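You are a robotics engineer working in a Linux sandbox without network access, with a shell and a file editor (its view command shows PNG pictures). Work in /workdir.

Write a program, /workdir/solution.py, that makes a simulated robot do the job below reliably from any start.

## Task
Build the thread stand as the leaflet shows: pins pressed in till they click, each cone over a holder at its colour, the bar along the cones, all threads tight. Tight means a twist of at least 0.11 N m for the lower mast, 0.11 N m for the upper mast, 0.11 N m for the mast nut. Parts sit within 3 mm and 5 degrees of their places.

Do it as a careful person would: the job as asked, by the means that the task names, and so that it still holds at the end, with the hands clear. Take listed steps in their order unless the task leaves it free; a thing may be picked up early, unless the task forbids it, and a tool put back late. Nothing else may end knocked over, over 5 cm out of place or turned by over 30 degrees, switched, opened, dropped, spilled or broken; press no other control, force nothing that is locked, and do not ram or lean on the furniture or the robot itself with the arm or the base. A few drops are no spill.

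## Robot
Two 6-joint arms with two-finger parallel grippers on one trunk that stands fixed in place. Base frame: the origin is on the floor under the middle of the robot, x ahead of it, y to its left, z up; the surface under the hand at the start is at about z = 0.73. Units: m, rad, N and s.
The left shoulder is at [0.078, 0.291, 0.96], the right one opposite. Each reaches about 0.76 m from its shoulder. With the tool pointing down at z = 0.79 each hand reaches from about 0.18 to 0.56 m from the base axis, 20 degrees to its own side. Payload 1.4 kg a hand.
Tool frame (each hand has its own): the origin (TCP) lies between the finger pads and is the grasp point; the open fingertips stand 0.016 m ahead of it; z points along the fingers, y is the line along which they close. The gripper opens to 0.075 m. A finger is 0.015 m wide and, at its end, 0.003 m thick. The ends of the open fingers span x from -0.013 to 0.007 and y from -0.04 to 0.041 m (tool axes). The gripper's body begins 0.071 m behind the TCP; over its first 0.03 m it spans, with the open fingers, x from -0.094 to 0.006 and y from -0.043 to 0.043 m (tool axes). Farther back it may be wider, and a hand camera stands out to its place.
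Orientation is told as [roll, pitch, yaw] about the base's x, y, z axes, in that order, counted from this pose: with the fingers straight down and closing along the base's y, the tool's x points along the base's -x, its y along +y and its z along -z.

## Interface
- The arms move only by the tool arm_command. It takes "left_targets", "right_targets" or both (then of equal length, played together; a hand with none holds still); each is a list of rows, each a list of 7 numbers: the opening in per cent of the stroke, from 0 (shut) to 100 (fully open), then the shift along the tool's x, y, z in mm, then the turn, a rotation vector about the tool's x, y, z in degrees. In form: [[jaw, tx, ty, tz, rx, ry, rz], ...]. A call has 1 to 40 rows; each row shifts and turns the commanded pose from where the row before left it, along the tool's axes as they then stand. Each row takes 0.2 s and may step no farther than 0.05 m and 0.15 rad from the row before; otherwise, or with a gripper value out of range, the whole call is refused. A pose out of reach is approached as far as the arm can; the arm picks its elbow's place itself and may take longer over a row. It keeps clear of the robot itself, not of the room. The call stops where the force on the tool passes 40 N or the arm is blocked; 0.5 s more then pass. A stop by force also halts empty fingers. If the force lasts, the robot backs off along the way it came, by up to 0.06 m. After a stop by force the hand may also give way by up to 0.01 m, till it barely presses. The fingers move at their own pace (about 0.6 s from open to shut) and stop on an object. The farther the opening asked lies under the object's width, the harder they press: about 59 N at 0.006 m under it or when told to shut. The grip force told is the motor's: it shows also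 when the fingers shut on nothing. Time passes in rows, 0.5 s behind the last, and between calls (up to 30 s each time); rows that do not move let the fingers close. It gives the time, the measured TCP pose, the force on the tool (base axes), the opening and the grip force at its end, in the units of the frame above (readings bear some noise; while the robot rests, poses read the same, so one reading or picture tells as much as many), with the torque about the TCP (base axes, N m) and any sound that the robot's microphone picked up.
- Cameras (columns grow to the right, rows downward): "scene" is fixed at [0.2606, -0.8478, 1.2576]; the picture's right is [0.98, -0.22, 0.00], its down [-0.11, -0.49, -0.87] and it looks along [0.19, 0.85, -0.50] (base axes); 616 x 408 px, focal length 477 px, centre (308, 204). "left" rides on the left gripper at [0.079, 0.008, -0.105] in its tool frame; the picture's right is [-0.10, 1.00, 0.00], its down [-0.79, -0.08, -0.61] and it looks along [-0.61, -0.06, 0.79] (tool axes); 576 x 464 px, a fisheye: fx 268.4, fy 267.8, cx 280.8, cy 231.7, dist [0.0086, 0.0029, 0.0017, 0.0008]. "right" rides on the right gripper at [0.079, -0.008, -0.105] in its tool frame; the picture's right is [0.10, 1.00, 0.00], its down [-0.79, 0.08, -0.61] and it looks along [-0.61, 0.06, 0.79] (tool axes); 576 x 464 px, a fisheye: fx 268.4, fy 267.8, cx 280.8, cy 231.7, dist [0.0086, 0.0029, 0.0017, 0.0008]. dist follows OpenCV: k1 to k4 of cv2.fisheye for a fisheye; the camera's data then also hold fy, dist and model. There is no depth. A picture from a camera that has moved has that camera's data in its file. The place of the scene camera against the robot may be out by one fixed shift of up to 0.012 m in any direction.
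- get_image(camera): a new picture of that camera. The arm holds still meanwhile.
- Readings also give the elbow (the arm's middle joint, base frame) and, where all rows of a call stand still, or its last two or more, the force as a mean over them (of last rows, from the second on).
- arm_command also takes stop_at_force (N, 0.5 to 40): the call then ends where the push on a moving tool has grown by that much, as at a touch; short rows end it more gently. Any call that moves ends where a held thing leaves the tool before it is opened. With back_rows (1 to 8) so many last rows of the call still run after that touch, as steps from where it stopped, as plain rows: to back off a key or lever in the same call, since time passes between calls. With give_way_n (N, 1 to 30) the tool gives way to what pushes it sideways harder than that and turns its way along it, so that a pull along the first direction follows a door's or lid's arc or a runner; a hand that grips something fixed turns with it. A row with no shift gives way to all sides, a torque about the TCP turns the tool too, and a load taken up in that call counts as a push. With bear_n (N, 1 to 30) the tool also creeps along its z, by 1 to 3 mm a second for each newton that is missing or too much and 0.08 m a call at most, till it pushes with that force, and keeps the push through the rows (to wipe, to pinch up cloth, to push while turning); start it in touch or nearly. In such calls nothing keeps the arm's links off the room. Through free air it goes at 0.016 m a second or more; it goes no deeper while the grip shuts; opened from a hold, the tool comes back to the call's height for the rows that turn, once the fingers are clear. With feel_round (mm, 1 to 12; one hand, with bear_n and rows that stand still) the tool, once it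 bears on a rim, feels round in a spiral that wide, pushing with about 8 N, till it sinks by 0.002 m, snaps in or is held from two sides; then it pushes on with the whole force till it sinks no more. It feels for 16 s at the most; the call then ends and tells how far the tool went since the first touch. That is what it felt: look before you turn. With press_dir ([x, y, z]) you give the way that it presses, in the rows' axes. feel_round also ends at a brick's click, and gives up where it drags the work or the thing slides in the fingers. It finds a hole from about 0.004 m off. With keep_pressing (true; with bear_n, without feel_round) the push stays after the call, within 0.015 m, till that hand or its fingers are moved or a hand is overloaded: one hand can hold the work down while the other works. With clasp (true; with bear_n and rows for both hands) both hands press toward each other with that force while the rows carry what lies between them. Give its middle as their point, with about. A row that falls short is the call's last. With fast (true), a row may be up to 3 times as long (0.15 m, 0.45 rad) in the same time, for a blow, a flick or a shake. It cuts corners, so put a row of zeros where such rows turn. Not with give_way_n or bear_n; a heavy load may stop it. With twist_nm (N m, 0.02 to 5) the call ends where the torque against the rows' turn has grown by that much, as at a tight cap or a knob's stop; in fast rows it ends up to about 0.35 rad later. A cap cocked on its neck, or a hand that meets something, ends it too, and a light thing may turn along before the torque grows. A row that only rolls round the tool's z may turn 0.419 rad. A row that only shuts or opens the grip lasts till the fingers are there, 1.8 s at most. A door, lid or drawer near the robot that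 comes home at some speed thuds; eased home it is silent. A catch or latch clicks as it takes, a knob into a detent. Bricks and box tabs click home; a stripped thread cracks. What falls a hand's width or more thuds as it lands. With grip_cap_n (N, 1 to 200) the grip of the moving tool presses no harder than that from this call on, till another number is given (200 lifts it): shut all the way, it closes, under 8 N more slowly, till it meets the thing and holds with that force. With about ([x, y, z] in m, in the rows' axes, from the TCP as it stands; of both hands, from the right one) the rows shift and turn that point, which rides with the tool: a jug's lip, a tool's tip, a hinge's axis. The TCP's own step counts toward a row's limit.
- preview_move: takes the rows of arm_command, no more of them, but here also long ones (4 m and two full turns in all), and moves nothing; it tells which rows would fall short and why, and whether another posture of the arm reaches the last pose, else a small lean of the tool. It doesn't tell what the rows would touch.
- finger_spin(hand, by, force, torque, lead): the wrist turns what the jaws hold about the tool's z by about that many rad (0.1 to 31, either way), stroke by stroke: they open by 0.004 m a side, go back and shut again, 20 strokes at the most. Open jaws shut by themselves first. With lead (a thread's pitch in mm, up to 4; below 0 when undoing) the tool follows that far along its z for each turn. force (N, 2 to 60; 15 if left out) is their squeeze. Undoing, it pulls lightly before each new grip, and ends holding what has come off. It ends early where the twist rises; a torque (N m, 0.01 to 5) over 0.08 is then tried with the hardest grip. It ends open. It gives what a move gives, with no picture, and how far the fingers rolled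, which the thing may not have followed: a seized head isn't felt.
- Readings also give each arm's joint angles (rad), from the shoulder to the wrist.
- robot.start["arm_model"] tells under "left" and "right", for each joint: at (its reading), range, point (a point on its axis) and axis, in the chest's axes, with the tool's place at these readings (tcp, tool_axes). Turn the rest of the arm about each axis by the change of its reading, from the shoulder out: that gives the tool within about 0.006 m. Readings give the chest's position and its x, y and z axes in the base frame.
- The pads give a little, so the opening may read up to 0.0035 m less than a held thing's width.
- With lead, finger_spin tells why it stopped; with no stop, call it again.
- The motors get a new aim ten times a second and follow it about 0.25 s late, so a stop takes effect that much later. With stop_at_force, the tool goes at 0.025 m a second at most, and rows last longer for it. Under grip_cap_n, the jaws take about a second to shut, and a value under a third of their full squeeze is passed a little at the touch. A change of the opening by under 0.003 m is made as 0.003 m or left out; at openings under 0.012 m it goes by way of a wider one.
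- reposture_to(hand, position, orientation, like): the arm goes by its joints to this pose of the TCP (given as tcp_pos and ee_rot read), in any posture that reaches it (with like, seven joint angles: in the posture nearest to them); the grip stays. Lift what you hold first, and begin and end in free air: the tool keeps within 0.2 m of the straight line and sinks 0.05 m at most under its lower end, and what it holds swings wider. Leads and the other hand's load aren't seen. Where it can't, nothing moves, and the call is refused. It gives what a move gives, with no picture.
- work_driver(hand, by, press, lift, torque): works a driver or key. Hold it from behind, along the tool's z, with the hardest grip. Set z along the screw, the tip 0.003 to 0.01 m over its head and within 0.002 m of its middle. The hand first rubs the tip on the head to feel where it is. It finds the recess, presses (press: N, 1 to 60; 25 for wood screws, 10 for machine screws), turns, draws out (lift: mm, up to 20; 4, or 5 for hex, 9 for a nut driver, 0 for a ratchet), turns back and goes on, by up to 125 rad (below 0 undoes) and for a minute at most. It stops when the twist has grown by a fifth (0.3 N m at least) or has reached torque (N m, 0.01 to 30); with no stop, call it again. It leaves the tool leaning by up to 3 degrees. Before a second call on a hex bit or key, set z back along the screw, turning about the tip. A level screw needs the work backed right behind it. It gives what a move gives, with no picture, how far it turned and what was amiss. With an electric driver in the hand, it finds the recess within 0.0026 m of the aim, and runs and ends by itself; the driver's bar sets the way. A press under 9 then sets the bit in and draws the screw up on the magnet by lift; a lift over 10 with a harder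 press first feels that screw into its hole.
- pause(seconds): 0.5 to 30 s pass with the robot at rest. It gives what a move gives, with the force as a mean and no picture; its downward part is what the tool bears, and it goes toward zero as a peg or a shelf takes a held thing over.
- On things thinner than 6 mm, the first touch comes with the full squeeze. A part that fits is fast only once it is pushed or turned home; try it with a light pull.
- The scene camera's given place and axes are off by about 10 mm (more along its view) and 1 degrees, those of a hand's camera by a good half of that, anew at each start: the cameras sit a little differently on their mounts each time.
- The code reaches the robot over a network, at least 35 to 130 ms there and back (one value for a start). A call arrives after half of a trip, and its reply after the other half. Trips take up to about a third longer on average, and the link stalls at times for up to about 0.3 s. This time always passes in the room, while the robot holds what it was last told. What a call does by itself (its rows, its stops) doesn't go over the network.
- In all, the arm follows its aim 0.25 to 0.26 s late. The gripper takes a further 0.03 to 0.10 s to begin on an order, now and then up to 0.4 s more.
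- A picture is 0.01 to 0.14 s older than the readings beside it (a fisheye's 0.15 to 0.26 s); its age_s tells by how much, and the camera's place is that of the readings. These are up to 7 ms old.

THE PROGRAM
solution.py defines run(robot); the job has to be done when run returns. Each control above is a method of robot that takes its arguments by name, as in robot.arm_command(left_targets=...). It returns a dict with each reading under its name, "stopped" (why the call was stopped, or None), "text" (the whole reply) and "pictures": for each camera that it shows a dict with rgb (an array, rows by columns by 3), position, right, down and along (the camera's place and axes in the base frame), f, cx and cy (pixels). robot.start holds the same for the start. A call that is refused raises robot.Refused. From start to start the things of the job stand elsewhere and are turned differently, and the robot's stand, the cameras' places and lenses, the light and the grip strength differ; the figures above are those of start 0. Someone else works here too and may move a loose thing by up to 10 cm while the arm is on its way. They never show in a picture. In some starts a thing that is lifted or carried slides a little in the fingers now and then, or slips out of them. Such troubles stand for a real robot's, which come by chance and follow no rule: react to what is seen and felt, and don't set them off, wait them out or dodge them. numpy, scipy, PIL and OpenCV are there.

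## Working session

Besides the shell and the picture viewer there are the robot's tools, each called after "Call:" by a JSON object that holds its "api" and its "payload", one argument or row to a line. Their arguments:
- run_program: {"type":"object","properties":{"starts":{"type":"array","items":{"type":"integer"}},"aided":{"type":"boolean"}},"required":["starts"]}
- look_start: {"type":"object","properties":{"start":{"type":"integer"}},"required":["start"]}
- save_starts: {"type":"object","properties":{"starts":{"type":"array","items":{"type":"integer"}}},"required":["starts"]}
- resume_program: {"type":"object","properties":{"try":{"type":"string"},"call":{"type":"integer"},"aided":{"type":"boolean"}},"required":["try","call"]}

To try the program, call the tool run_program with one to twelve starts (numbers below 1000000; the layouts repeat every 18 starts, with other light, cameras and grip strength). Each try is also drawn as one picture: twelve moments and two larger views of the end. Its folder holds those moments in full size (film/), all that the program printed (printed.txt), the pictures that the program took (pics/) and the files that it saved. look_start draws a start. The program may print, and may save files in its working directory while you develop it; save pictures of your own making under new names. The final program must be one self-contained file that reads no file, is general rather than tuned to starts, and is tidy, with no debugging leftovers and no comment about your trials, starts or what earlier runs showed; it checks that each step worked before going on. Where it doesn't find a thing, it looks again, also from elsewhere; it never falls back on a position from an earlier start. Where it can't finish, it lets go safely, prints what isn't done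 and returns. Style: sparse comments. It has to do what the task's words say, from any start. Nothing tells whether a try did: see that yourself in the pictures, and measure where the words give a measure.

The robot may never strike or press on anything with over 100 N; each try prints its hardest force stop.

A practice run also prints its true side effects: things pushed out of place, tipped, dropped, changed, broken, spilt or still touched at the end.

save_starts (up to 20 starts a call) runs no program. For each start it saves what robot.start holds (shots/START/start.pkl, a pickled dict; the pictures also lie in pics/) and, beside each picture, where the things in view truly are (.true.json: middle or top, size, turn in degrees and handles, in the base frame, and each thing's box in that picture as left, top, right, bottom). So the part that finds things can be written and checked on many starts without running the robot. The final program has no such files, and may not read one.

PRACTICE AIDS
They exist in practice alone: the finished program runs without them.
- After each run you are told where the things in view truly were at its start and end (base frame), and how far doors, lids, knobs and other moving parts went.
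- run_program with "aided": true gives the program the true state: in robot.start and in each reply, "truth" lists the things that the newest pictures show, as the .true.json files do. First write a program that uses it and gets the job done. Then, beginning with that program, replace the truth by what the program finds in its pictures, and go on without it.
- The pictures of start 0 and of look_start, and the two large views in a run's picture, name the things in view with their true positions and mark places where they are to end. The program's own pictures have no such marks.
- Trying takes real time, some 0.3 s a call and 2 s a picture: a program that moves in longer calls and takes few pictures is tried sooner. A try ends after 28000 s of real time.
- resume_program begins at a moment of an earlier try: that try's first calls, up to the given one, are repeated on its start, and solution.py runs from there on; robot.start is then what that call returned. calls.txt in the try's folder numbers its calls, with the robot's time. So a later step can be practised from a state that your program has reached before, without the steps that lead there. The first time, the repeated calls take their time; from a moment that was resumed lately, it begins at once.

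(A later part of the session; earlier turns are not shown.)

```bash
cd /workdir && cat src/72_fallen.py src/75_haul.py
```

```text
# ---------------------------------------------------------------- parts that have fallen

# The giving hand's pose, how the part is turned about its axis for the taking hand, and that hand's grip.
Pass = namedtuple("Pass", "merit giving turn grip")
ASIDE = 0.05


def grasp_heights(shape):
    if shape in (CONE, *FAST):
        return np.linspace(0.012 + 0.01 * (shape is CONE), HOLDS[shape].height + 0.012 * (shape is not CONE), 4)
    return [shape.height / 2 if isinstance(shape, Lathe) else HOLDS[shape].height]


def ways_to_take(arm, thing):
    """Grasps on a fallen part with their costs. Shutting, the fingers turn a part that lies askew to them."""
    shape, (way, pitch) = thing.shape, attitude(thing)
    round_part = isinstance(shape, Lathe)
    on_end = round_part and abs(thing.T[2, 2]) > 0.95
    leans = [(arm.bearing(thing.p) + turn * DEG, pitch) for turn in range(-90, 91, 15)] if on_end else \
        [(way, pitch), (way + math.pi, -pitch)]
    swerves = [(0, 0)] if on_end or not round_part else \
        itertools.product((0, -0.25, 0.25, -0.5, 0.5, -0.8, 0.8), (0, -0.15, 0.15, -0.3, 0.3, -0.5, 0.5))
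    for (askew, roll), (heading, lean), height, (spare, cost) in itertools.product(
            swerves, leans, grasp_heights(shape), ((0.02, 0), (0.04, 0.15), (0.009, 0.4))):
        radius = shape.radius_at(height) if round_part else shape.y
        depth, gape = radius if round_part and not on_end else height, min(2 * radius + spare, 0.074)
        pivot, aside = tf(thing.T, height * UP), abs(wrap(heading + askew - arm.bearing(thing.middle)))
        if aside > 2.1 or arm.span(pivot) > 0.74 or 0.0035 + gape / 2 * abs(math.sin(roll)) > depth \
                or gape * math.cos(askew) < 2 * radius + 0.008 + 0.012 * abs(askew):
            continue
        R = rotv([0, 0, heading + askew]) @ rotv([0, lean, 0]) @ rotv([0, 0, roll])
        T, tips = pose(R, pivot - height * R[:, 2]), hand_balls(gape, np.eye(4))[:10]
        for tilt in np.arange(-0.6, 0.9, 0.12):
            hand = T @ inv(nominal_grip(shape, tilt + lean, height))
            hand = raised(hand, max(pivot[2] - depth + 0.0025 - (tf(hand, tips[:, :3])[:, 2] - tips[:, 3]).min(), 0))
            if arm.kin.ik(hand) is not None:
                yield Plan(-cost - 0.15 * aside - abs(askew) - abs(roll) - 0.3 * abs(tilt - 0.2),
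                           arm, thing, inv(hand) @ T, T, gape), (arm, round(tilt + lean, 2), height)


def hands_gap(giver, taker, widths, between):
    """How near two hands come while one goes for a part in the other, and the other then lets go and leaves."""
    gaps = []
    for own, out, back in ((widths[0], 0, 1), (widths[0] + 0.016, 1, 0)):
        X, Y = hand_balls(own, giver.cal.mount), hand_balls(widths[back], taker.cal.mount)
        P = np.array([tf(shift(0, 0, out * s) @ between @ shift(0, 0, -back * s), Y[:, :3]) for s in np.linspace(0, ASIDE, 5)])
        gaps.append(apart((P, Y[:, 3]), ([X[:, :3]], X[:, 3])).min())
    return min(gaps)


class Retriever(Handler):
    def footing(self, arm, thing, grip):
        """The merit of setting upright a part that is held so: a slender one on its mate, any other on the table."""
        if abs(tilt_of(grip)) > 1.7:
            return -np.inf
        if thing.shape in FAST:
            seat = self.pending[1] if self.pending and self.pending[0] == thing.name else SEATS[thing.shape][0]
            return self.placing(arm, thing, grip, seated(self.base.T, seat), hover(thing.shape, seat))[0]
        best = -np.inf
        for spot in itertools.islice(self.free_spots(thing, arm.kin.foot * (1, 0.7, 0) + (0.33, 0, 0)), 0, 60, 2):
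            best = max(best, self.placing(arm, thing, grip, spot, 0.03)[0])
            if best > 0.6:
                break
        return best

    def meeting(self, giver, thing, grip, wanted):
        """The best way to pass a part to the other hand, in one of the wanted grips (each given with a merit)."""
        taker, shape, rng = self.other(giver), thing.shape, np.random.default_rng(3)
        widths, side = (HOLDS[shape].across, HOLDS[shape].gape), np.sign(giver.kin.foot[1])
        options = [(merit + min(gap / 0.02, 1) - 1, turn, new) for merit, new in wanted
                   for turn in [flat(0, 0, k * 30 * DEG, 0) for k in range(12)]
                   for gap in [hands_gap(giver, taker, widths, grip @ turn @ inv(new))] if gap > 0.004]
        places = [tool_pose(rng.uniform((0.33, -0.1, 0.88), (0.46, 0.1, 1.02)), -side * rng.uniform(-0.3, 1.7), rng.uniform(0, 1.5))
                  @ flat(0, 0, rng.normal(0, 0.7), 0) for _ in range(500 * bool(options))]
        places = sorted((T for T in places if giver.kin.ik(T, 0.25) is not None), key=lambda T: T[2, 3])
        rooms = [self.room(arm, [thing], alone=True, width=widths[1], load=False) for arm in (giver, taker)]
        for merit, turn, new in sorted(options, key=lambda option: -option[0])[:12]:
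            for giving in places:
                taking = giving @ grip @ turn @ inv(new)
                if taker.kin.ik(taking, 0.25) is None:
                    continue
                Q = [[room.arm.solve(T @ shift(0, 0, -s), 0.12) for s in (0, ASIDE)] for room, T in zip(rooms, (giving, taking))]
                if any(q is None for pair in Q for q in pair) or min(room.clearance(q).min() for room, q in zip(rooms, Q)) < 0.03 \
                        or rooms[0].solids.distance(tf(giving @ grip, shape.balls[:, :3])).min() < 0.03:
                    continue
                own, others = giver.balls(Q[0][0], load=False), taker.balls(Q[1][0], load=False)
                if min(apart(own, others)[0, :12].min(), apart(others, own)[0, :12].min()) > 0.04:
                    return Pass(merit, giving, turn, new)
        return Pass(-np.inf, None, None, None)

    def sequel(self, arm, thing, grip, memo):
        """The merit of setting upright a part that is held so, and the passes from hand to hand that it takes."""
        shape, other = thing.shape, self.other(arm)
        direct = -np.inf if shape in FAST else self.footing(arm, thing, grip)
        if direct > 0 or shape is EDGEWISE:
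            return direct, []
        for hand in self.arms:
            if hand not in memo:
                grips = [nominal_grip(shape, tilt) for tilt in TILTS]
                memo[hand] = [(merit, g) for g in grips for merit in [self.footing(hand, thing, g) - 0.3 * tilt_of(g)] if merit > -9]
        once = self.meeting(arm, thing, grip, memo[other])
        if once.merit > -0.3:
            return once.merit - 0.3, [once]
        if (other, arm) not in memo:
            grips = [nominal_grip(shape, tilt, grasp_heights(shape)[0]) for tilt in (-2.3, 2.3)]
            memo[other, arm] = [(self.meeting(other, thing, g, memo[arm]), g) for g in grips]
        twice = [(first.merit - 0.9, [first, second]) for second, g in memo[other, arm] if second.merit > -9
                 for first in [self.meeting(arm, thing, grip, [(second.merit, g)])]]
        return max((direct, []), (once.merit - 0.3, [once]), *twice, key=lambda option: option[0])

    def rescue(self, thing):
        """The best way to take a fallen part so that it can then be set upright."""
        best, memo, rooms = NO_PLAN, {}, {}
        guises = [thing] + [thing.reversed(0)] * (thing.shape is PIN)
        ways = [way for arm in self.arms if not arm.held for guise in guises for way in ways_to_take(arm, guise)]
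        for plan, key in sorted(ways, key=lambda way: -way[0].merit):
            if plan.merit + 1 + memo.get(key, 0.6) < best.merit + 0.1:
                continue
            if (plan.arm, plan.gape) not in rooms:
                rooms[plan.arm, plan.gape] = self.room(plan.arm, alone=True, width=plan.gape)
            merit = plan.merit + self.reach(rooms[plan.arm, plan.gape], raised(plan.T @ inv(plan.grip), 0.003), clear_height(thing.shape))
            if merit + 0.6 > best.merit:
                if key not in memo:
                    memo[key] = min(self.sequel(plan.arm, thing, plan.grip, memo)[0], 0.6)
                if merit + memo[key] > best.merit:
                    best = plan._replace(merit=merit + memo[key], thing=thing)
        return best

    def pass_over(self, giver, way):
        """Passes the held part to the other hand."""
        taker, thing = self.other(giver), giver.held
        self.visit(giver, way.giving)
        giver.grip, taker.jaw = giver.grip @ way.turn, HOLDS[thing.shape].gape
        ready = giver.T @ giver.grip @ inv(way.grip) @ shift(0, 0, -ASIDE)
        self.go(taker, taker.solve(ready))
        view = self.look(taker)
        A = adjoint(inv(giver.grip))
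        fits = [Fit([view], [thing], thing.T, A @ spread(*[slack] * 3, *[turn] * 3) @ A.T) for slack, turn in ((0.002, 0.03), (0.005, 0.15))]
        fit = fits[int(fits[1].score > fits[0].score + 0.1)]
        dev_fit(self, "passed", thing, view, fit)  #dev
        if fit.score > 0.4:
            thing.T = fit.T @ flat(0, 0, -untwist(inv(thing.T) @ fit.T)[5], 0)
        try:
            self.close_on(taker, thing, way.grip, shift(0, 0, -0.006))
        except Trouble:
            taker.slide(ready)
            raise
        giver.held = None
        giver.set_jaw(min(giver.width + 0.018, STROKE))
        giver.slide(giver.T @ shift(0, 0, -ASIDE))
        self.rest(giver)
        return taker

    def take_up(self, thing):
        """Gets a fallen part into a hand that can set it upright."""
        if thing not in (self.left.held, self.right.held):
            plan = self.rescue(thing)
            dev_note(self, "rescue", thing.name, plan.merit, plan.arm and (plan.arm.name, tilt_of(plan.grip), inv(plan.grip)[:3, 3] * 1000, plan.gape, plan.grip[:3, 1]))  #dev
            if plan.arm is None:
                raise Trouble(f"the fallen {thing.name} can't be taken")
            self.pick(plan)
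        arm = self.left if self.left.held is thing else self.right
        merit, passes = self.sequel(arm, thing, arm.grip, {})
        dev_note(self, "passes", merit, [(tilt_of(way.grip), way.giving[:3, 3]) for way in passes if way.giving is not None])  #dev
        if merit == -np.inf:
            self.lay_down(arm)
            raise Trouble(f"the {thing.name} can't be set upright")
        for way in passes:
            arm = self.pass_over(arm, way)
        thing.fallen, thing.under = thing.shape not in FAST, []
        return arm

    def lay_down(self, arm):
        """Lets go of a part that can't be stood up, just over a free bit of the table."""
        thing = arm.held
        room = self.room(arm, alone=True)
        for spot, tilt in itertools.product(self.free_spots(thing, arm.T[:3, 3]), (0.2, 0.6, -0.2)):
            T = tool_pose(spot[:3, 3], arm.bearing(spot[:3, 3]), tilt)
            T = raised(T, max(TABLE + 0.008 - tf(T @ arm.grip, thing.shape.balls[:, :3])[:, 2].min(), 0.02))
            if self.reach(room, T, 0.03) > 0:
                self.visit(arm, raised(T, 0.03))
                arm.slide(T)
                return self.release(arm)
        raise Trouble(f"there is no free spot for the {thing.name}")

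    def empty_hands(self):
        for arm in self.arms:
            if arm.held and arm.held.fallen:
                self.lay_down(arm)
            elif arm.held:
                self.set_aside(arm.held, arm.T[:3, 3])

    def tidy(self):
        """Stands up what has fallen and takes down what has landed on other things; slender parts wait for their turn."""
        held = (self.left.held, self.right.held)
        loose = [t for t in self.things if t.shape in HOLDS and t.shape not in FAST and t.seat is None]
        for thing in sorted(loose, key=lambda t: t not in held):
            if thing.fallen:
                self.take_up(thing)
            if thing.fallen or thing.p[2] > TABLE + 0.008 and thing not in held and not self.on_mate(thing):
                self.set_aside(thing, (thing.p + self.handy()) / 2)


# ---------------------------------------------------------------- bringing the base within reach

Site = namedtuple("Site", "cost legs sweep bar in_way")


class Hauler(Retriever):
    def bar_spots(self):
        """Where the bar is, and where else it might lie in front of the base, with the cost of moving it there."""
        for bar in self.loose("thread guide bar"):
            yield 0, bar
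            for x, y, yaw in itertools.product(np.arange(0.26, 0.5, 0.015), np.arange(-8, 8) * 0.02, range(70, 111, 10)):
                spot = Thing(bar.name, BAR, flat(x, y, yaw * DEG))
                if self.on_table(tf(spot.T, BAR.core / 2), -0.005).all() and self.on_table(tf(spot.T, BAR.core), -0.03).all():
                    yield 1 + abs(y) + 0.003 * abs(yaw - 90), spot

    def ways_in(self):
        """Ways to draw the base nearer, straight or sideways first: their legs and the ground that they sweep."""
        start = self.base.T
        yield [], [self.base]
        for x, y in itertools.product(np.arange(0.43, start[0, 3], 0.01), np.arange(-16, 13) * 0.01):
            T = flat(x, y, yaw_of(start))
            if self.on_table(tf(T, corners(-0.18, 0.18, -0.04, 0.04, 0)), -0.01).all():
                for legs in [[T]] + [[flat(start[0, 3], y, yaw_of(start)), T]] * int(abs(y - start[1, 3]) > 0.03):
                    yield legs, [Thing("way", self.base.shape, a + s * (b - a)) for a, b in zip([start] + legs, legs)
                                 for s in np.linspace(0.15, 1, 6 // len(legs))]

    def sites(self, reluctance):
        """Places for the base and the bar, best first; each move that they take costs."""
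        others = [t for t in self.things if t is not self.base and t.shape is not BAR]
        owner = np.repeat(np.arange(len(others)), [len(t.shape.balls) for t in others])
        feet = np.vstack([tf(t.T, t.shape.balls[:, :3]) for t in others]) * LEVEL + (TABLE + 0.01) * UP
        radii = np.hstack([t.shape.balls[:, 3] for t in others])
        margin = np.minimum(0.02, Solids([self.base]).distance(feet) - radii - 0.002)
        fixed = {k for k, t in enumerate(others) if t.shape not in (NUT, HOLDER, CONE)}

        def touched(ground, margin):
            return set(owner[Solids(ground).distance(feet) - radii < margin])

        spots = [(moves, spot, touched([spot], 0.02) if moves else set()) for moves, spot in self.bar_spots()]
        spots = [spot for spot in spots if not spot[2] & fixed]
        along = np.outer(np.linspace(-0.15, 0.15, 11), (1, 0, 0)) + 0.01 * UP
        X = np.array([tf(spot.T, along) for _, spot, _ in spots]).reshape(-1, len(along), 3)
        options = []
        for legs, sweep in self.ways_in():
            in_way, stud = touched(sweep, margin), self.stud(sweep[-1].T)
            if in_way & fixed:
                continue
            left, right = (arm.span(stud) for arm in self.arms)
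            cost = max(left - 0.48, 0) + max(right - 0.5, 0) + 3 * max(left - 0.53, 0) + 0.02 * norm(stud - self.stud())
            gaps = Solids(sweep).distance(X)
            free = np.flatnonzero((gaps.min(1) > 0.028) & (gaps[:, 3:8].min(1) > 0.045))
            for moves, spot, more in [spots[k] for k in free] if spots else [(0, None, set())]:
                moves += len(in_way | more) + 1.5 * len(legs)
                options.append(Site(cost + reluctance * moves, legs, sweep, spot, [others[k] for k in in_way | more]))
        return sorted(options, key=lambda site: site.cost)

    def stud_grip(self, arm, way):
        """The best way for an arm to take the base by its stud and draw it along way: merit, arm, grip, heading."""
        room, p, best = self.room(arm, [self.base], alone=True, width=0.03), self.stud(), (-np.inf, arm, None, None)
        for tilt, aside in itertools.product(TILTS, np.arange(-45, 46, 15) * DEG):
            grip = inv(shift(0, 0, 0.0075) @ tool_pose((0, 0, 0), 0, tilt) @ shift(0, 0, -0.007))
            heading = arm.bearing(p) + aside
            if 1 - tilt > best[0]:
                merit = min(self.approach(room, grip, p + s * way, [heading], 0.035)[0] for s in (0, 0.5, 1)) - tilt
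                best = max(best, (merit, arm, grip, heading), key=lambda option: option[0])
        return best

    def haul(self, way):
        """Draws the base a short way by its stud, lifting some of its weight."""
        merit, arm, grip, heading = max((self.stud_grip(arm, way) for arm in self.arms), key=lambda option: option[0])
        if merit == -np.inf:
            raise Trouble("the base is out of reach")
        arm.jaw = 0.03
        self.visit(arm, hand_pose(grip, self.stud() + 0.035 * UP, heading))
        view = self.look(arm)
        self.check_things(view)
        frame = self.sight(self.base, view)
        start, point = self.stud(frame), tf(grip, (0, 0, 0.0075))
        arm.slide(hand_pose(grip, start + 0.004 * UP, heading))
        arm.settle(hand_pose(grip, start, heading), 0.0012, upright=1)
        arm.set_jaw(0)
        pull, moved = 9.0, np.zeros(3)
        for _ in range(40):
            rest = way - moved
            if norm(rest) < 0.008 or not 0.004 < arm.width < 0.012:
                break
            step = unit(rest) * min(norm(rest), 0.015)
            ran = arm.bear(hand_pose(grip, start + moved + step, heading), point, pull * (unit(rest) + 0.7 * UP))
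            before, moved = moved, (tf(arm.T @ grip, (0, 0, 0)) - start) * LEVEL
            pull = float(np.clip(pull + 1.5 * (1 - (moved - before) @ step / (step @ step)), 3, 17)) if ran else 6.0
            dev_note(self, "pull %.1f" % pull, moved * 1000, (tf(arm.T @ grip, (0, 0, 0)) - start)[2] * 1000, arm.force, arm.width)  #dev
        arm.set_jaw(0.03)
        self.move_base(shift(*moved) @ frame)
        self.back_off(arm, 0.06)
        self.move_base(self.sight(self.base, self.look(arm)))

    def choose_site(self):
        """The best site for which the parts in the way can be taken and the bar can be got to its spot."""
        merits = {}
        for site in self.sites(0.015 * (1 + self.attempt)):
            merits.update({t: self.plan([t]).merit for t in site.in_way if t not in merits})
            if any(merits[t] < 0.3 for t in site.in_way):
                continue
            if site.bar is None or site.bar in self.things:
                return site._replace(sweep=site.sweep + [site.bar] * bool(site.bar), bar=None)
            if site.bar not in merits and len(merits) < 60:
                with self.supposing([t for t in self.things if t not in site.in_way]):
                    merits[site.bar] = self.plan(self.loose(site.bar.name), site.bar.T).merit
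            if merits.get(site.bar, 0) > 0.4:
                return site._replace(sweep=site.sweep + [site.bar])
        return Site(0, [], [], None, [])

    def draw_in(self):
        """Clears the way and draws the base to where both hands can work on it."""
        self.empty_hands()
        _, legs, ground, spot, in_way = self.choose_site()
        self.site = legs[-1] if legs else None
        dev_note(self, "site", [T[:2, 3] for T in legs], [a.span(self.stud(self.site)) for a in self.arms], spot is not None and (spot.p, yaw_of(spot.T)), [t.name for t in in_way])  #dev
        for thing in sorted(in_way, key=lambda t: -t.shape.height):
            self.set_aside(thing, thing.p, ground)
        if spot:
            plan = self.plan(self.loose(spot.name), spot.T)
            if plan.arm is None:
                raise Trouble("the bar can't be moved out of the base's way")
            self.pick(plan)
            self.put_down(plan.arm, spot.T)
        for T, _ in itertools.product(legs, range(4)):
            way = self.stud(T) - self.stud()
            if norm(way) > 0.015:
                self.haul(way / math.ceil(norm(way) / 0.13))

    def look_ahead(self):
        """Moves the parts that the stand would shut off by the time they are needed."""
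        self.site = None
        for thing in [t for t in self.things if t.shape in (HOLDER, CONE, BAR, NUT) and t.seat is None]:
            later = self.prospect(thing, thing.T)
            if later < 0.4 and self.plan([thing]).merit > later + 0.7:
                self.set_aside(thing, thing.p)
```

```bash
cd /workdir && cat src/40_arm.py src/50_plan.py
```

```text
# ---------------------------------------------------------------- the arms

STROKE = 0.075
STRAIGHT = 0.3
REACH = np.array([0.5, 0.45, 0.4, 0.22, 0.18, 0.1])
STIFFNESS = np.array([80, 80, 80, 10, 10, 10])
APEX = np.array([(0.0036, -0.0404, 0.016), (0.0036, 0.0404, 0.016)])


class Calibration:
    """Where a hand and its camera truly are, given the joint readings."""
    # joint offsets, sag under gravity, play of the first two joints, arm's foot, flange, camera
    SIGMA = np.r_[[0.015] * 3, [0.035] * 3, 0.0005, 0.001, 0.002, 0.0005, 0.002, [0.003] * 3, [0.015] * 3,
                  [0.0006] * 3, [0.004] * 3, [0.005] * 3, [0.009] * 3]
    MEAN = np.r_[[0] * 6, 0.0005, 0.001, 0.001, 0.002, 0.005, [0] * 18]

    def __init__(self, kin, lens, mount):
        self.kin, self.lens, self.nominal, self.tips = kin, lens, mount, None
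        self.set(self.MEAN)

    def set(self, x):
        self.x = x
        self.foot = shift(*self.kin.foot) @ twist(x[11:17]) @ shift(*-self.kin.foot)
        self.flange, self.mount = twist(x[17:23]), self.nominal @ twist(x[23:29])

    def terms(self, q, way):
        """How the first eleven parameters turn each joint."""
        T, P, A = self.kin.chain(q)
        weights = [(1.5, (P[1] + P[2]) / 2), (1.0, (P[2] + P[3]) / 2), (1.55, (P[4] + T[:3, 3]) * 0.5)]
        load = [sum(9.81 * m * (A[j, 1] * (c - P[j])[0] - A[j, 0] * (c - P[j])[1]) for m, c in weights[j - 1:])
                for j in (1, 2, 3)]
        M = np.eye(6, 11)
        M[[1, 2, 3], [6, 7, 8]] = load
        M[0, 9], M[1, 10] = -way, math.tanh(load[0] / 0.3)
        return M

    def tool(self, q, way=0.0):
        return self.foot @ self.kin.fk(q + self.terms(q, way) @ self.x[:11]) @ self.flange

    def camera(self, q, way):
        """The camera's pose, and how it moves with the parameters (a twist in the base frame)."""
        M = self.terms(q, way)
        T, P, A = self.kin.chain(q + M @ self.x[:11])
        T = self.foot @ T @ self.flange
        J = np.hstack([np.vstack([np.cross(P, A).T, A.T]) @ M, adjoint(shift(*self.kin.foot)),
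                       adjoint(T), adjoint(T @ self.mount)])
        return T @ self.mount, J


def calibrate(arms, sightings):
    """Fits the arms' errors to their fingertips and to sightings of the base; those of a group saw it in one place."""
    groups = sorted({s.group for s in sightings})
    places = {s.group: s.view.T @ s.seen for s in sightings}
    places = {g: flat(*T[:2, 3], yaw_of(T)) for g, T in places.items()}
    n = len(Calibration.SIGMA)
    for _ in range(8):
        size = n * len(arms) + 3 * len(groups)
        H, b = np.eye(size), np.zeros(size)
        for k, arm in enumerate(arms):
            cal, own = arm.cal, np.arange(n) + n * k
            H[own, own] = cal.SIGMA ** -2
            b[own] = (cal.MEAN - cal.x) / cal.SIGMA ** 2
            if cal.tips is not None:
                pixels = [cal.lens.pixels(tf(inv(cal.mount @ twist(d)), APEX)).ravel()
                          for d in np.vstack([np.zeros(6), 1e-5 * np.eye(6)])]
                J = (np.array(pixels[1:]) - pixels[0]).T / 1e-5
                H[np.ix_(own[23:], own[23:])] += J.T @ J / 0.5 ** 2
                b[own[23:]] += J.T @ (cal.tips.ravel() - pixels[0]) / 0.5 ** 2
        for s in sightings:
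            arm, B = s.view.arm, places[s.group]
            camera, J = arm.cal.camera(s.view.q, s.view.way)
            r = untwist(inv(s.seen) @ inv(camera) @ B)
            J = np.hstack([adjoint(inv(B)) @ J, -np.eye(6)[:, [0, 1, 5]]])
            own = np.r_[np.arange(n) + n * arms.index(arm), np.arange(3) + n * len(arms) + 3 * groups.index(s.group)]
            s.misfit = r @ s.weight @ r
            W = s.weight / (1 + s.misfit / 20)
            H[np.ix_(own, own)] += J.T @ W @ J
            b[own] += J.T @ W @ r
        step = np.linalg.solve(H, b)
        for k, arm in enumerate(arms):
            arm.cal.set(arm.cal.x + step[n * k:n * k + n])
        for g, move in zip(groups, step[n * len(arms):].reshape(-1, 3)):
            places[g] = places[g] @ flat(*move, z=0)
    return places


class Sighting:
    """Where the base lay in one picture."""

    def __init__(self, view, fit, group):
        self.view, self.seen, self.group, self.misfit = view, inv(view.T) @ fit.T, group, 0.0
        cov = 2 * np.linalg.inv(fit.info + np.eye(6)) + camera_doubt(view, fit.T, 0.0006, 0.002)
        self.weight = np.linalg.inv(cov)


class Arm:
    def __init__(self, robot, name):
        start = robot.start
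        self.robot, self.name = robot, name
        self.kin = Kinematics(start["arm_model"][name], np.array(start["chest position"]))
        self.q, self.way = self.kin.q0, 0.0
        self.read(start)
        lens = View(start["pictures"][name])
        self.cal = Calibration(self.kin, lens, inv(self.reading) @ lens.T)
        self.command, self.adrift, self.jaw = self.reading, True, STROKE
        self.lag = np.array([[4, 10, 8, 6, 8, 7], [-4, -11, -7, -8, -7, -6]]) / 1000
        self.held, self.grip = None, None

    def read(self, reply):
        def get(key):
            return np.array(reply[f"{self.name}_{key}"])
        self.reading = pose(Rot.from_euler("xyz", get("ee_rot")).as_matrix() @ DOWN, get("tcp_pos"))
        q, coarse = self.kin.ik(self.reading), get("joint angles")[[0, 1, 3, 4, 5, 6]]
        if q is None or np.abs(q - coarse).max() > 0.01:
            q = coarse
        self.way = float(np.clip(self.way + (q[0] - self.q[0]) / 0.002, -1, 1))
        self.q, self.force, self.moment = q, get("contact_force"), get("moment")
        self.width, self.squeeze = float(get("grip_width")), float(get("grip_force"))
        self.text, self.stopped = reply["text"], reply["stopped"]

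    @property
    def T(self):
        return self.cal.tool(self.q, self.way)

    def bearing(self, p):
        return math.atan2(p[1] - self.kin.foot[1], p[0] - self.kin.foot[0])

    def span(self, p):
        return norm((p - self.kin.foot)[:2])

    def balls(self, Q, width=None, load=True):
        """Spheres that fill the arm, the hand and what it holds, for some postures."""
        Q = np.atleast_2d(Q)
        T, P, _ = self.kin.chain(Q + self.cal.terms(Q[len(Q) // 2], 0) @ self.cal.x[:11])
        hand = hand_balls(max(self.width, self.jaw) if width is None else width, self.cal.mount)
        if self.held and load:
            hand = np.vstack([hand, np.c_[tf(self.grip, self.held.shape.balls[:, :3]), self.held.shape.balls[:, 3]]])
        links = [(P[:, j] + s * (P[:, j + 1] - P[:, j]))[:, None] for j, parts in ((1, 4), (2, 6), (3, 2))
                 for s in np.arange(1, parts + 1) / parts]
        X = np.concatenate([*links, hand[:, :3] @ T[:, :3, :3].transpose(0, 2, 1) + T[:, None, :3, 3]], 1)
        return tf(self.cal.foot, X), np.r_[[0.045] * len(links), hand[:, 3]]

    def solve(self, T, margin=0.03):
        """The joint readings at which the hand truly has the pose T."""
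        aim = T
        for _ in range(3):
            q = self.kin.ik(aim)
            if q is None:
                if aim is not T:
                    return None
                aim = self.reading @ inv(self.T) @ T
                continue
            aim = T @ inv(self.cal.tool(q, self.way)) @ self.kin.fk(q)
        return self.kin.ik(aim, margin)

    def play(self, poses, jaws=None, **options):
        """Commands these poses, a row each. Tells whether all rows ran."""
        jaws = [self.jaw] * len(poses) if jaws is None else jaws
        for first in range(0, len(poses), 40):
            part, rows = poses[first:first + 40], []
            for before, T, jaw in zip([self.command] + part, part, jaws[first:]):
                step = untwist(inv(before) @ T)
                rows.append([float(np.clip(jaw / STROKE * 100, 0, 100)), *map(float, step[:3] * 1000),
                             *map(float, step[3:] / DEG)])
            try:
                self.read(self.robot.arm_command(**{self.name + "_targets": rows}, **options))
            except self.robot.Refused as refusal:
                raise Trouble(f"a move of the {self.name} arm was refused: {refusal}") from refusal
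            self.command, self.jaw = T, jaw
            ran, lost = not self.stopped and "out of reach" not in self.text, "left the tool" in self.text
            if not ran:
                self.command, self.adrift = self.reading, True
                if "now the measured one" not in self.text and not lost:
                    self.realign()
            if lost:
                self.read(self.robot.pause(seconds=0.5))
            if self.held and not self.jaw and self.width < 0.0035:
                part, self.held = self.held, None
                raise Slip(part)
            if not ran:
                return False
        return True

    def realign(self):
        """Makes the robot's aim known again: rows count from it, and a stop leaves it only near the reading."""
        T = self.reading
        angles = Rot.from_matrix(T[:3, :3] @ DOWN).as_euler("xyz")
        try:
            self.read(self.robot.reposture_to(hand=self.name, position=T[:3, 3].tolist(), orientation=angles.tolist(),
                                              like=np.insert(self.q, 2, 0).tolist()))
            self.command, self.adrift = T, False
        except self.robot.Refused:
            rows = [[self.jaw / STROKE * 100, 0, 0, -0.5, 0, 0, 0]] * 4
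            self.read(self.robot.arm_command(**{self.name + "_targets": rows}, stop_at_force=0.5))
            self.command = self.reading
            dev_note(self, "reposture refused")  #dev

    def steps(self, waypoints, pace):
        """Postures from the present one through the waypoints, a row apart, easing out at the end."""
        path = [self.q]
        for q in waypoints:
            T = self.kin.fk(np.linspace(path[-1], q, 9))
            moves = np.array([untwist(inv(a) @ b) for a, b in zip(T, T[1:])])
            size = 8 * max(norm(moves[:, :3], axis=1).max() / pace, norm(moves[:, 3:], axis=1).max() / min(0.135, 5 * pace))
            path += list(np.linspace(path[-1], q, int(size) + 2)[1:]) + [q] * int(size > 3 and q is not waypoints[-1])
        last = path.pop()
        if np.abs(last - path[-1]) @ REACH > 0.006:
            path += [path[-1] + share * (last - path[-1]) for share in (0.55, 0.85)]
        return np.array(path + [last])

    def lead(self, path, slack=0.002):
        """The commands for a path: each joint that has to move is led by what friction holds it back."""
        rest = self.lag.mean(0)
        commands, way = [], np.zeros(6)
        for k in range(1, len(path)):
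            ahead = path[min(k + 1, len(path) - 1)] - path[k - 1]
            far = np.abs(path[-1] - path[0]) + np.ptp(path, axis=0) > 2 * slack
            way = np.where(far & (np.abs(ahead) > 1e-4), np.sign(ahead), way)
            commands.append(path[k] + np.where(way > 0, self.lag[0], np.where(way < 0, self.lag[1], rest)))
        return np.array(commands), way

    def rows_to(self, commands):
        poses = [self.command]
        low = np.maximum(self.kin.limit[:, 0] + 0.005, [-9, -9, STRAIGHT, -9, -9, -9])
        for T in self.kin.fk(np.clip(commands, low, self.kin.limit[:, 1] - 0.005)):
            step = untwist(inv(poses[-1]) @ T)
            n = int(max(norm(step[:3]) / 0.049, norm(step[3:]) / 0.148)) + 1
            poses += [poses[-1] @ twist(step * k / n) for k in range(1, n)] + [T]
        return poses[1:]

    def follow(self, waypoints, pace=0.035, learn=True, push=None, **options):
        """Moves through some postures. push is a point of the tool and a force that it exerts meanwhile."""
        path = self.steps(waypoints, pace)
        commands, way = self.lead(path)
        if push:
            commands += [self.strain(q, *push) for q in path[1:]]
        poses = self.rows_to(commands)
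        ran = self.play(poses + poses[-1:], **options)
        dev_lag(self, path, commands, way, ran, learn and not push)  #dev
        if ran and learn and not push:
            lag = commands[-1] - self.q
            for side, sign in enumerate((1, -1)):
                seen = (way == sign) & (np.abs(self.q - path[0]) > 0.002)
                stuck = (way == sign) & ~seen
                self.lag[side] += np.where(seen, 0.5 * (lag - self.lag[side]), np.where(stuck, 0.0015 * sign, 0))
            self.lag = np.clip(self.lag, -0.04, 0.04)
        return ran

    def postures(self, poses):
        path = [self.solve(T, 0.01) for T in poses]
        if any(q is None for q in path):
            raise Trouble(f"a move is out of the {self.name} arm's reach")
        return path

    def slide(self, T, pace=0.012, **options):
        """Moves the hand in a straight line."""
        start = self.T
        step = untwist(inv(start) @ T)
        n = int(max(norm(step[:3]) / 0.02, norm(step[3:]) / 0.1)) + 1
        return self.follow(self.postures([start @ twist(step * k / n) for k in range(1, n + 1)]), pace, **options)

    def settle(self, T, tolerance=0.001, point=(0, 0, 0), tries=6, upright=0.4):
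        """Nudges the joints till a point of the tool is where the pose T puts it; height counts less."""
        goal, scale = tf(T, point), np.array([1, 1, upright, 0.06, 0.06, 0.04])
        for attempt in range(tries + 1):
            now = self.T
            error = np.r_[goal - tf(now, point), untwist(T @ inv(now))[3:]] * scale
            if norm(error) < tolerance or attempt == tries:
                break
            _, P, A = self.kin.chain(self.q)
            J = np.vstack([np.cross(A, tf(now, point) - P).T, A.T]) * scale[:, None]
            best = (np.inf, None)
            for mask in range(1, 64):
                use = np.array([mask >> j & 1 for j in range(6)], bool)
                dq = np.zeros(6)
                dq[use] = np.linalg.lstsq(J[:, use], error, rcond=None)[0]
                cost = norm(error - J @ dq) ** 2 + norm(J[:, use] * 0.0025) ** 2
                if cost < best[0] and np.abs(dq[use]).min() > 0.002 and np.abs(dq).max() < 0.15:
                    best = (cost, dq)
            if best[1] is None or not self.follow([self.q + best[1]]):
                break
        return norm(error)

    def strain(self, q, point, force):
        """How far the commands have to lie beyond q for a point of the tool to exert this force."""
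        T, P, A = self.kin.chain(q)
        return np.cross(A, tf(T, point) - P) @ force / STIFFNESS

    def bear(self, T, point, force, rows=3):
        """Exerts a force at the pose T without the soft joints giving way sideways."""
        q = self.postures([T])[0]
        goal = q + self.lag.mean(0) + self.strain(q, point, force)
        start = self.kin.ik(self.command)
        return self.play(self.rows_to([*np.linspace(goal if start is None else start, goal, rows + 1)[1:], goal]))

    def set_jaw(self, width):
        """Takes the push off the joints, then opens or shuts the fingers."""
        poses = self.rows_to([self.q + self.lag.mean(0)] * 2)
        self.play(poses + poses[-1:] * 2, [self.jaw] * len(poses) + [width] * 2)
# ---------------------------------------------------------------- keeping clear

CHEST = [Thing("slab", Block(0.335, 0.87, 0, 0.14), flat(0, 0)), Thing("pole", Block(0.12, 0.08, 0, 0.7), flat(0, 0))]
# The work area: a wall may stand to its left, other things to its right, and the leaflet leans back from its far end.
Bounds = namedtuple("Bounds", "left right far")


def apart(moving, still):
    """How far each sphere of an arm, in each of its postures, is from the other arm."""
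    (X, r), ([Y], s) = moving, still
    return (np.sqrt(np.maximum((X ** 2).sum(-1)[..., None] + (Y ** 2).sum(-1) - 2 * X @ Y.T, 0)) - s).min(-1) - r


class Room:
    """What one arm has to keep clear of."""

    def __init__(self, arm, other, things, bounds, width=None, load=True):
        self.arm, self.bounds, self.width, self.load = arm, bounds, width, load
        self.things = CHEST + [t for t in things if t is not arm.held and (not other or t is not other.held)]
        self.solids, self.other = Solids(self.things), other.balls(other.q) if other else None

    def plus(self, things):
        self.things = self.things + things
        self.solids = Solids(self.things)
        return self

    def clearance(self, Q):
        X, r = self.arm.balls(Q, self.width, self.load)
        gap = X[..., 2] - TABLE
        low = (gap < 0.34) | (X[..., 0] < 0.15)
        gap[low] = np.minimum(gap[low], self.solids.distance(X[low]))
        left, right, far = self.bounds
        beside = np.maximum(X[..., 1] - right, X[..., 2] - TABLE - 0.28)
        behind = np.maximum(0.8 * (far - X[..., 0]) + 0.58 * (X[..., 2] - TABLE), X[..., 2] - TABLE - 0.28)
        gap = np.min([gap, left - X[..., 1], beside, behind], axis=0)
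        own = np.concatenate([X[:, :3], np.tile(self.arm.kin.foot + np.outer([0, 0.04], UP), (len(X), 1, 1))], 1)
        gap[:, 12:] = np.minimum(gap[:, 12:], norm(X[:, 12:, None] - own[:, None], axis=-1).min(-1) - 0.055)
        if self.other:
            gap = np.minimum(gap, apart((X, 0), self.other) - 0.035)
        return (gap - r).min(-1)

    def above(self, q):
        """Some postures that lift the hand from where q has it."""
        T = self.arm.kin.fk(q)
        out = unit(T[:3, 3] * (1, 1, 0) - self.arm.kin.foot * (1, 1, 0))
        for rise, back in ((0.03, 0), (0.07, 0), (0.13, 0), (0.2, 0.03), (0.03, 0.06), (0.1, 0.08), (0.2, 0.12)):
            for tip in (0, 0.15, 0.3, 0.5):
                lifted = self.arm.kin.ik(pose(rotv(np.cross(out, UP) * tip) @ T[:3, :3],
                                              T[:3, 3] + rise * UP - back * out), 0.05)
                if lifted is not None:
                    yield lifted
                    break

    def route(self, goal, margin=0.025):
        """Waypoints to a posture, or None."""
        kin, rng = self.arm.kin, np.random.default_rng(1)
        ends = np.array([self.arm.q, goal])
        tips, given = kin.fk(ends)[:, :3, 3], self.clearance(ends) - 0.002

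        def free(a, b):
            Q = np.linspace(a, b, int(np.abs(a - b) @ REACH / 0.012) + 2)
            away = norm(kin.fk(Q)[:, None, :3, 3] - tips, axis=-1)
            need = np.minimum((given + 0.12 * away).min(1), margin)
            return all(np.all(self.clearance(Q[k::4]) >= need[k::4]) for k in range(min(4, len(Q))))

        if free(*ends):
            return [goal]
        nodes = [*ends, *self.above(ends[0]), *self.above(goal)]
        for _ in range(40):
            p = tips[0] + rng.random() * (tips[1] - tips[0]) + rng.normal(0, 0.07, 3)
            p[2] = rng.uniform(0.95, 1.2)
            q = kin.ik(tool_pose(p, self.arm.bearing(p) + rng.normal(0, 0.4), rng.uniform(0.2, 1.1)), 0.05)
            nodes += [] if q is None else [q]
        nodes = np.array(nodes)
        nodes = nodes[(np.arange(len(nodes)) < 2) | (self.clearance(nodes) > min(given.min(), margin))]
        cost, checked = np.abs(nodes[:, None] - nodes) @ REACH + 0.1, {(0, 1): False}
        cost[0, 1] = cost[1, 0] = 0
        for _ in range(150):
            before = dijkstra(cost, indices=0, return_predecessors=True)[1]
            if before[1] < 0:
                return None
            path = [1]
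            while path[0]:
                path.insert(0, before[path[0]])
            for a, b in zip(path, path[1:]):
                if (a, b) not in checked:
                    checked[a, b] = checked[b, a] = free(nodes[a], nodes[b])
                if not checked[a, b]:
                    cost[a, b] = cost[b, a] = 0
                    break
            else:
                return list(nodes[path[1:]])
        return None
```

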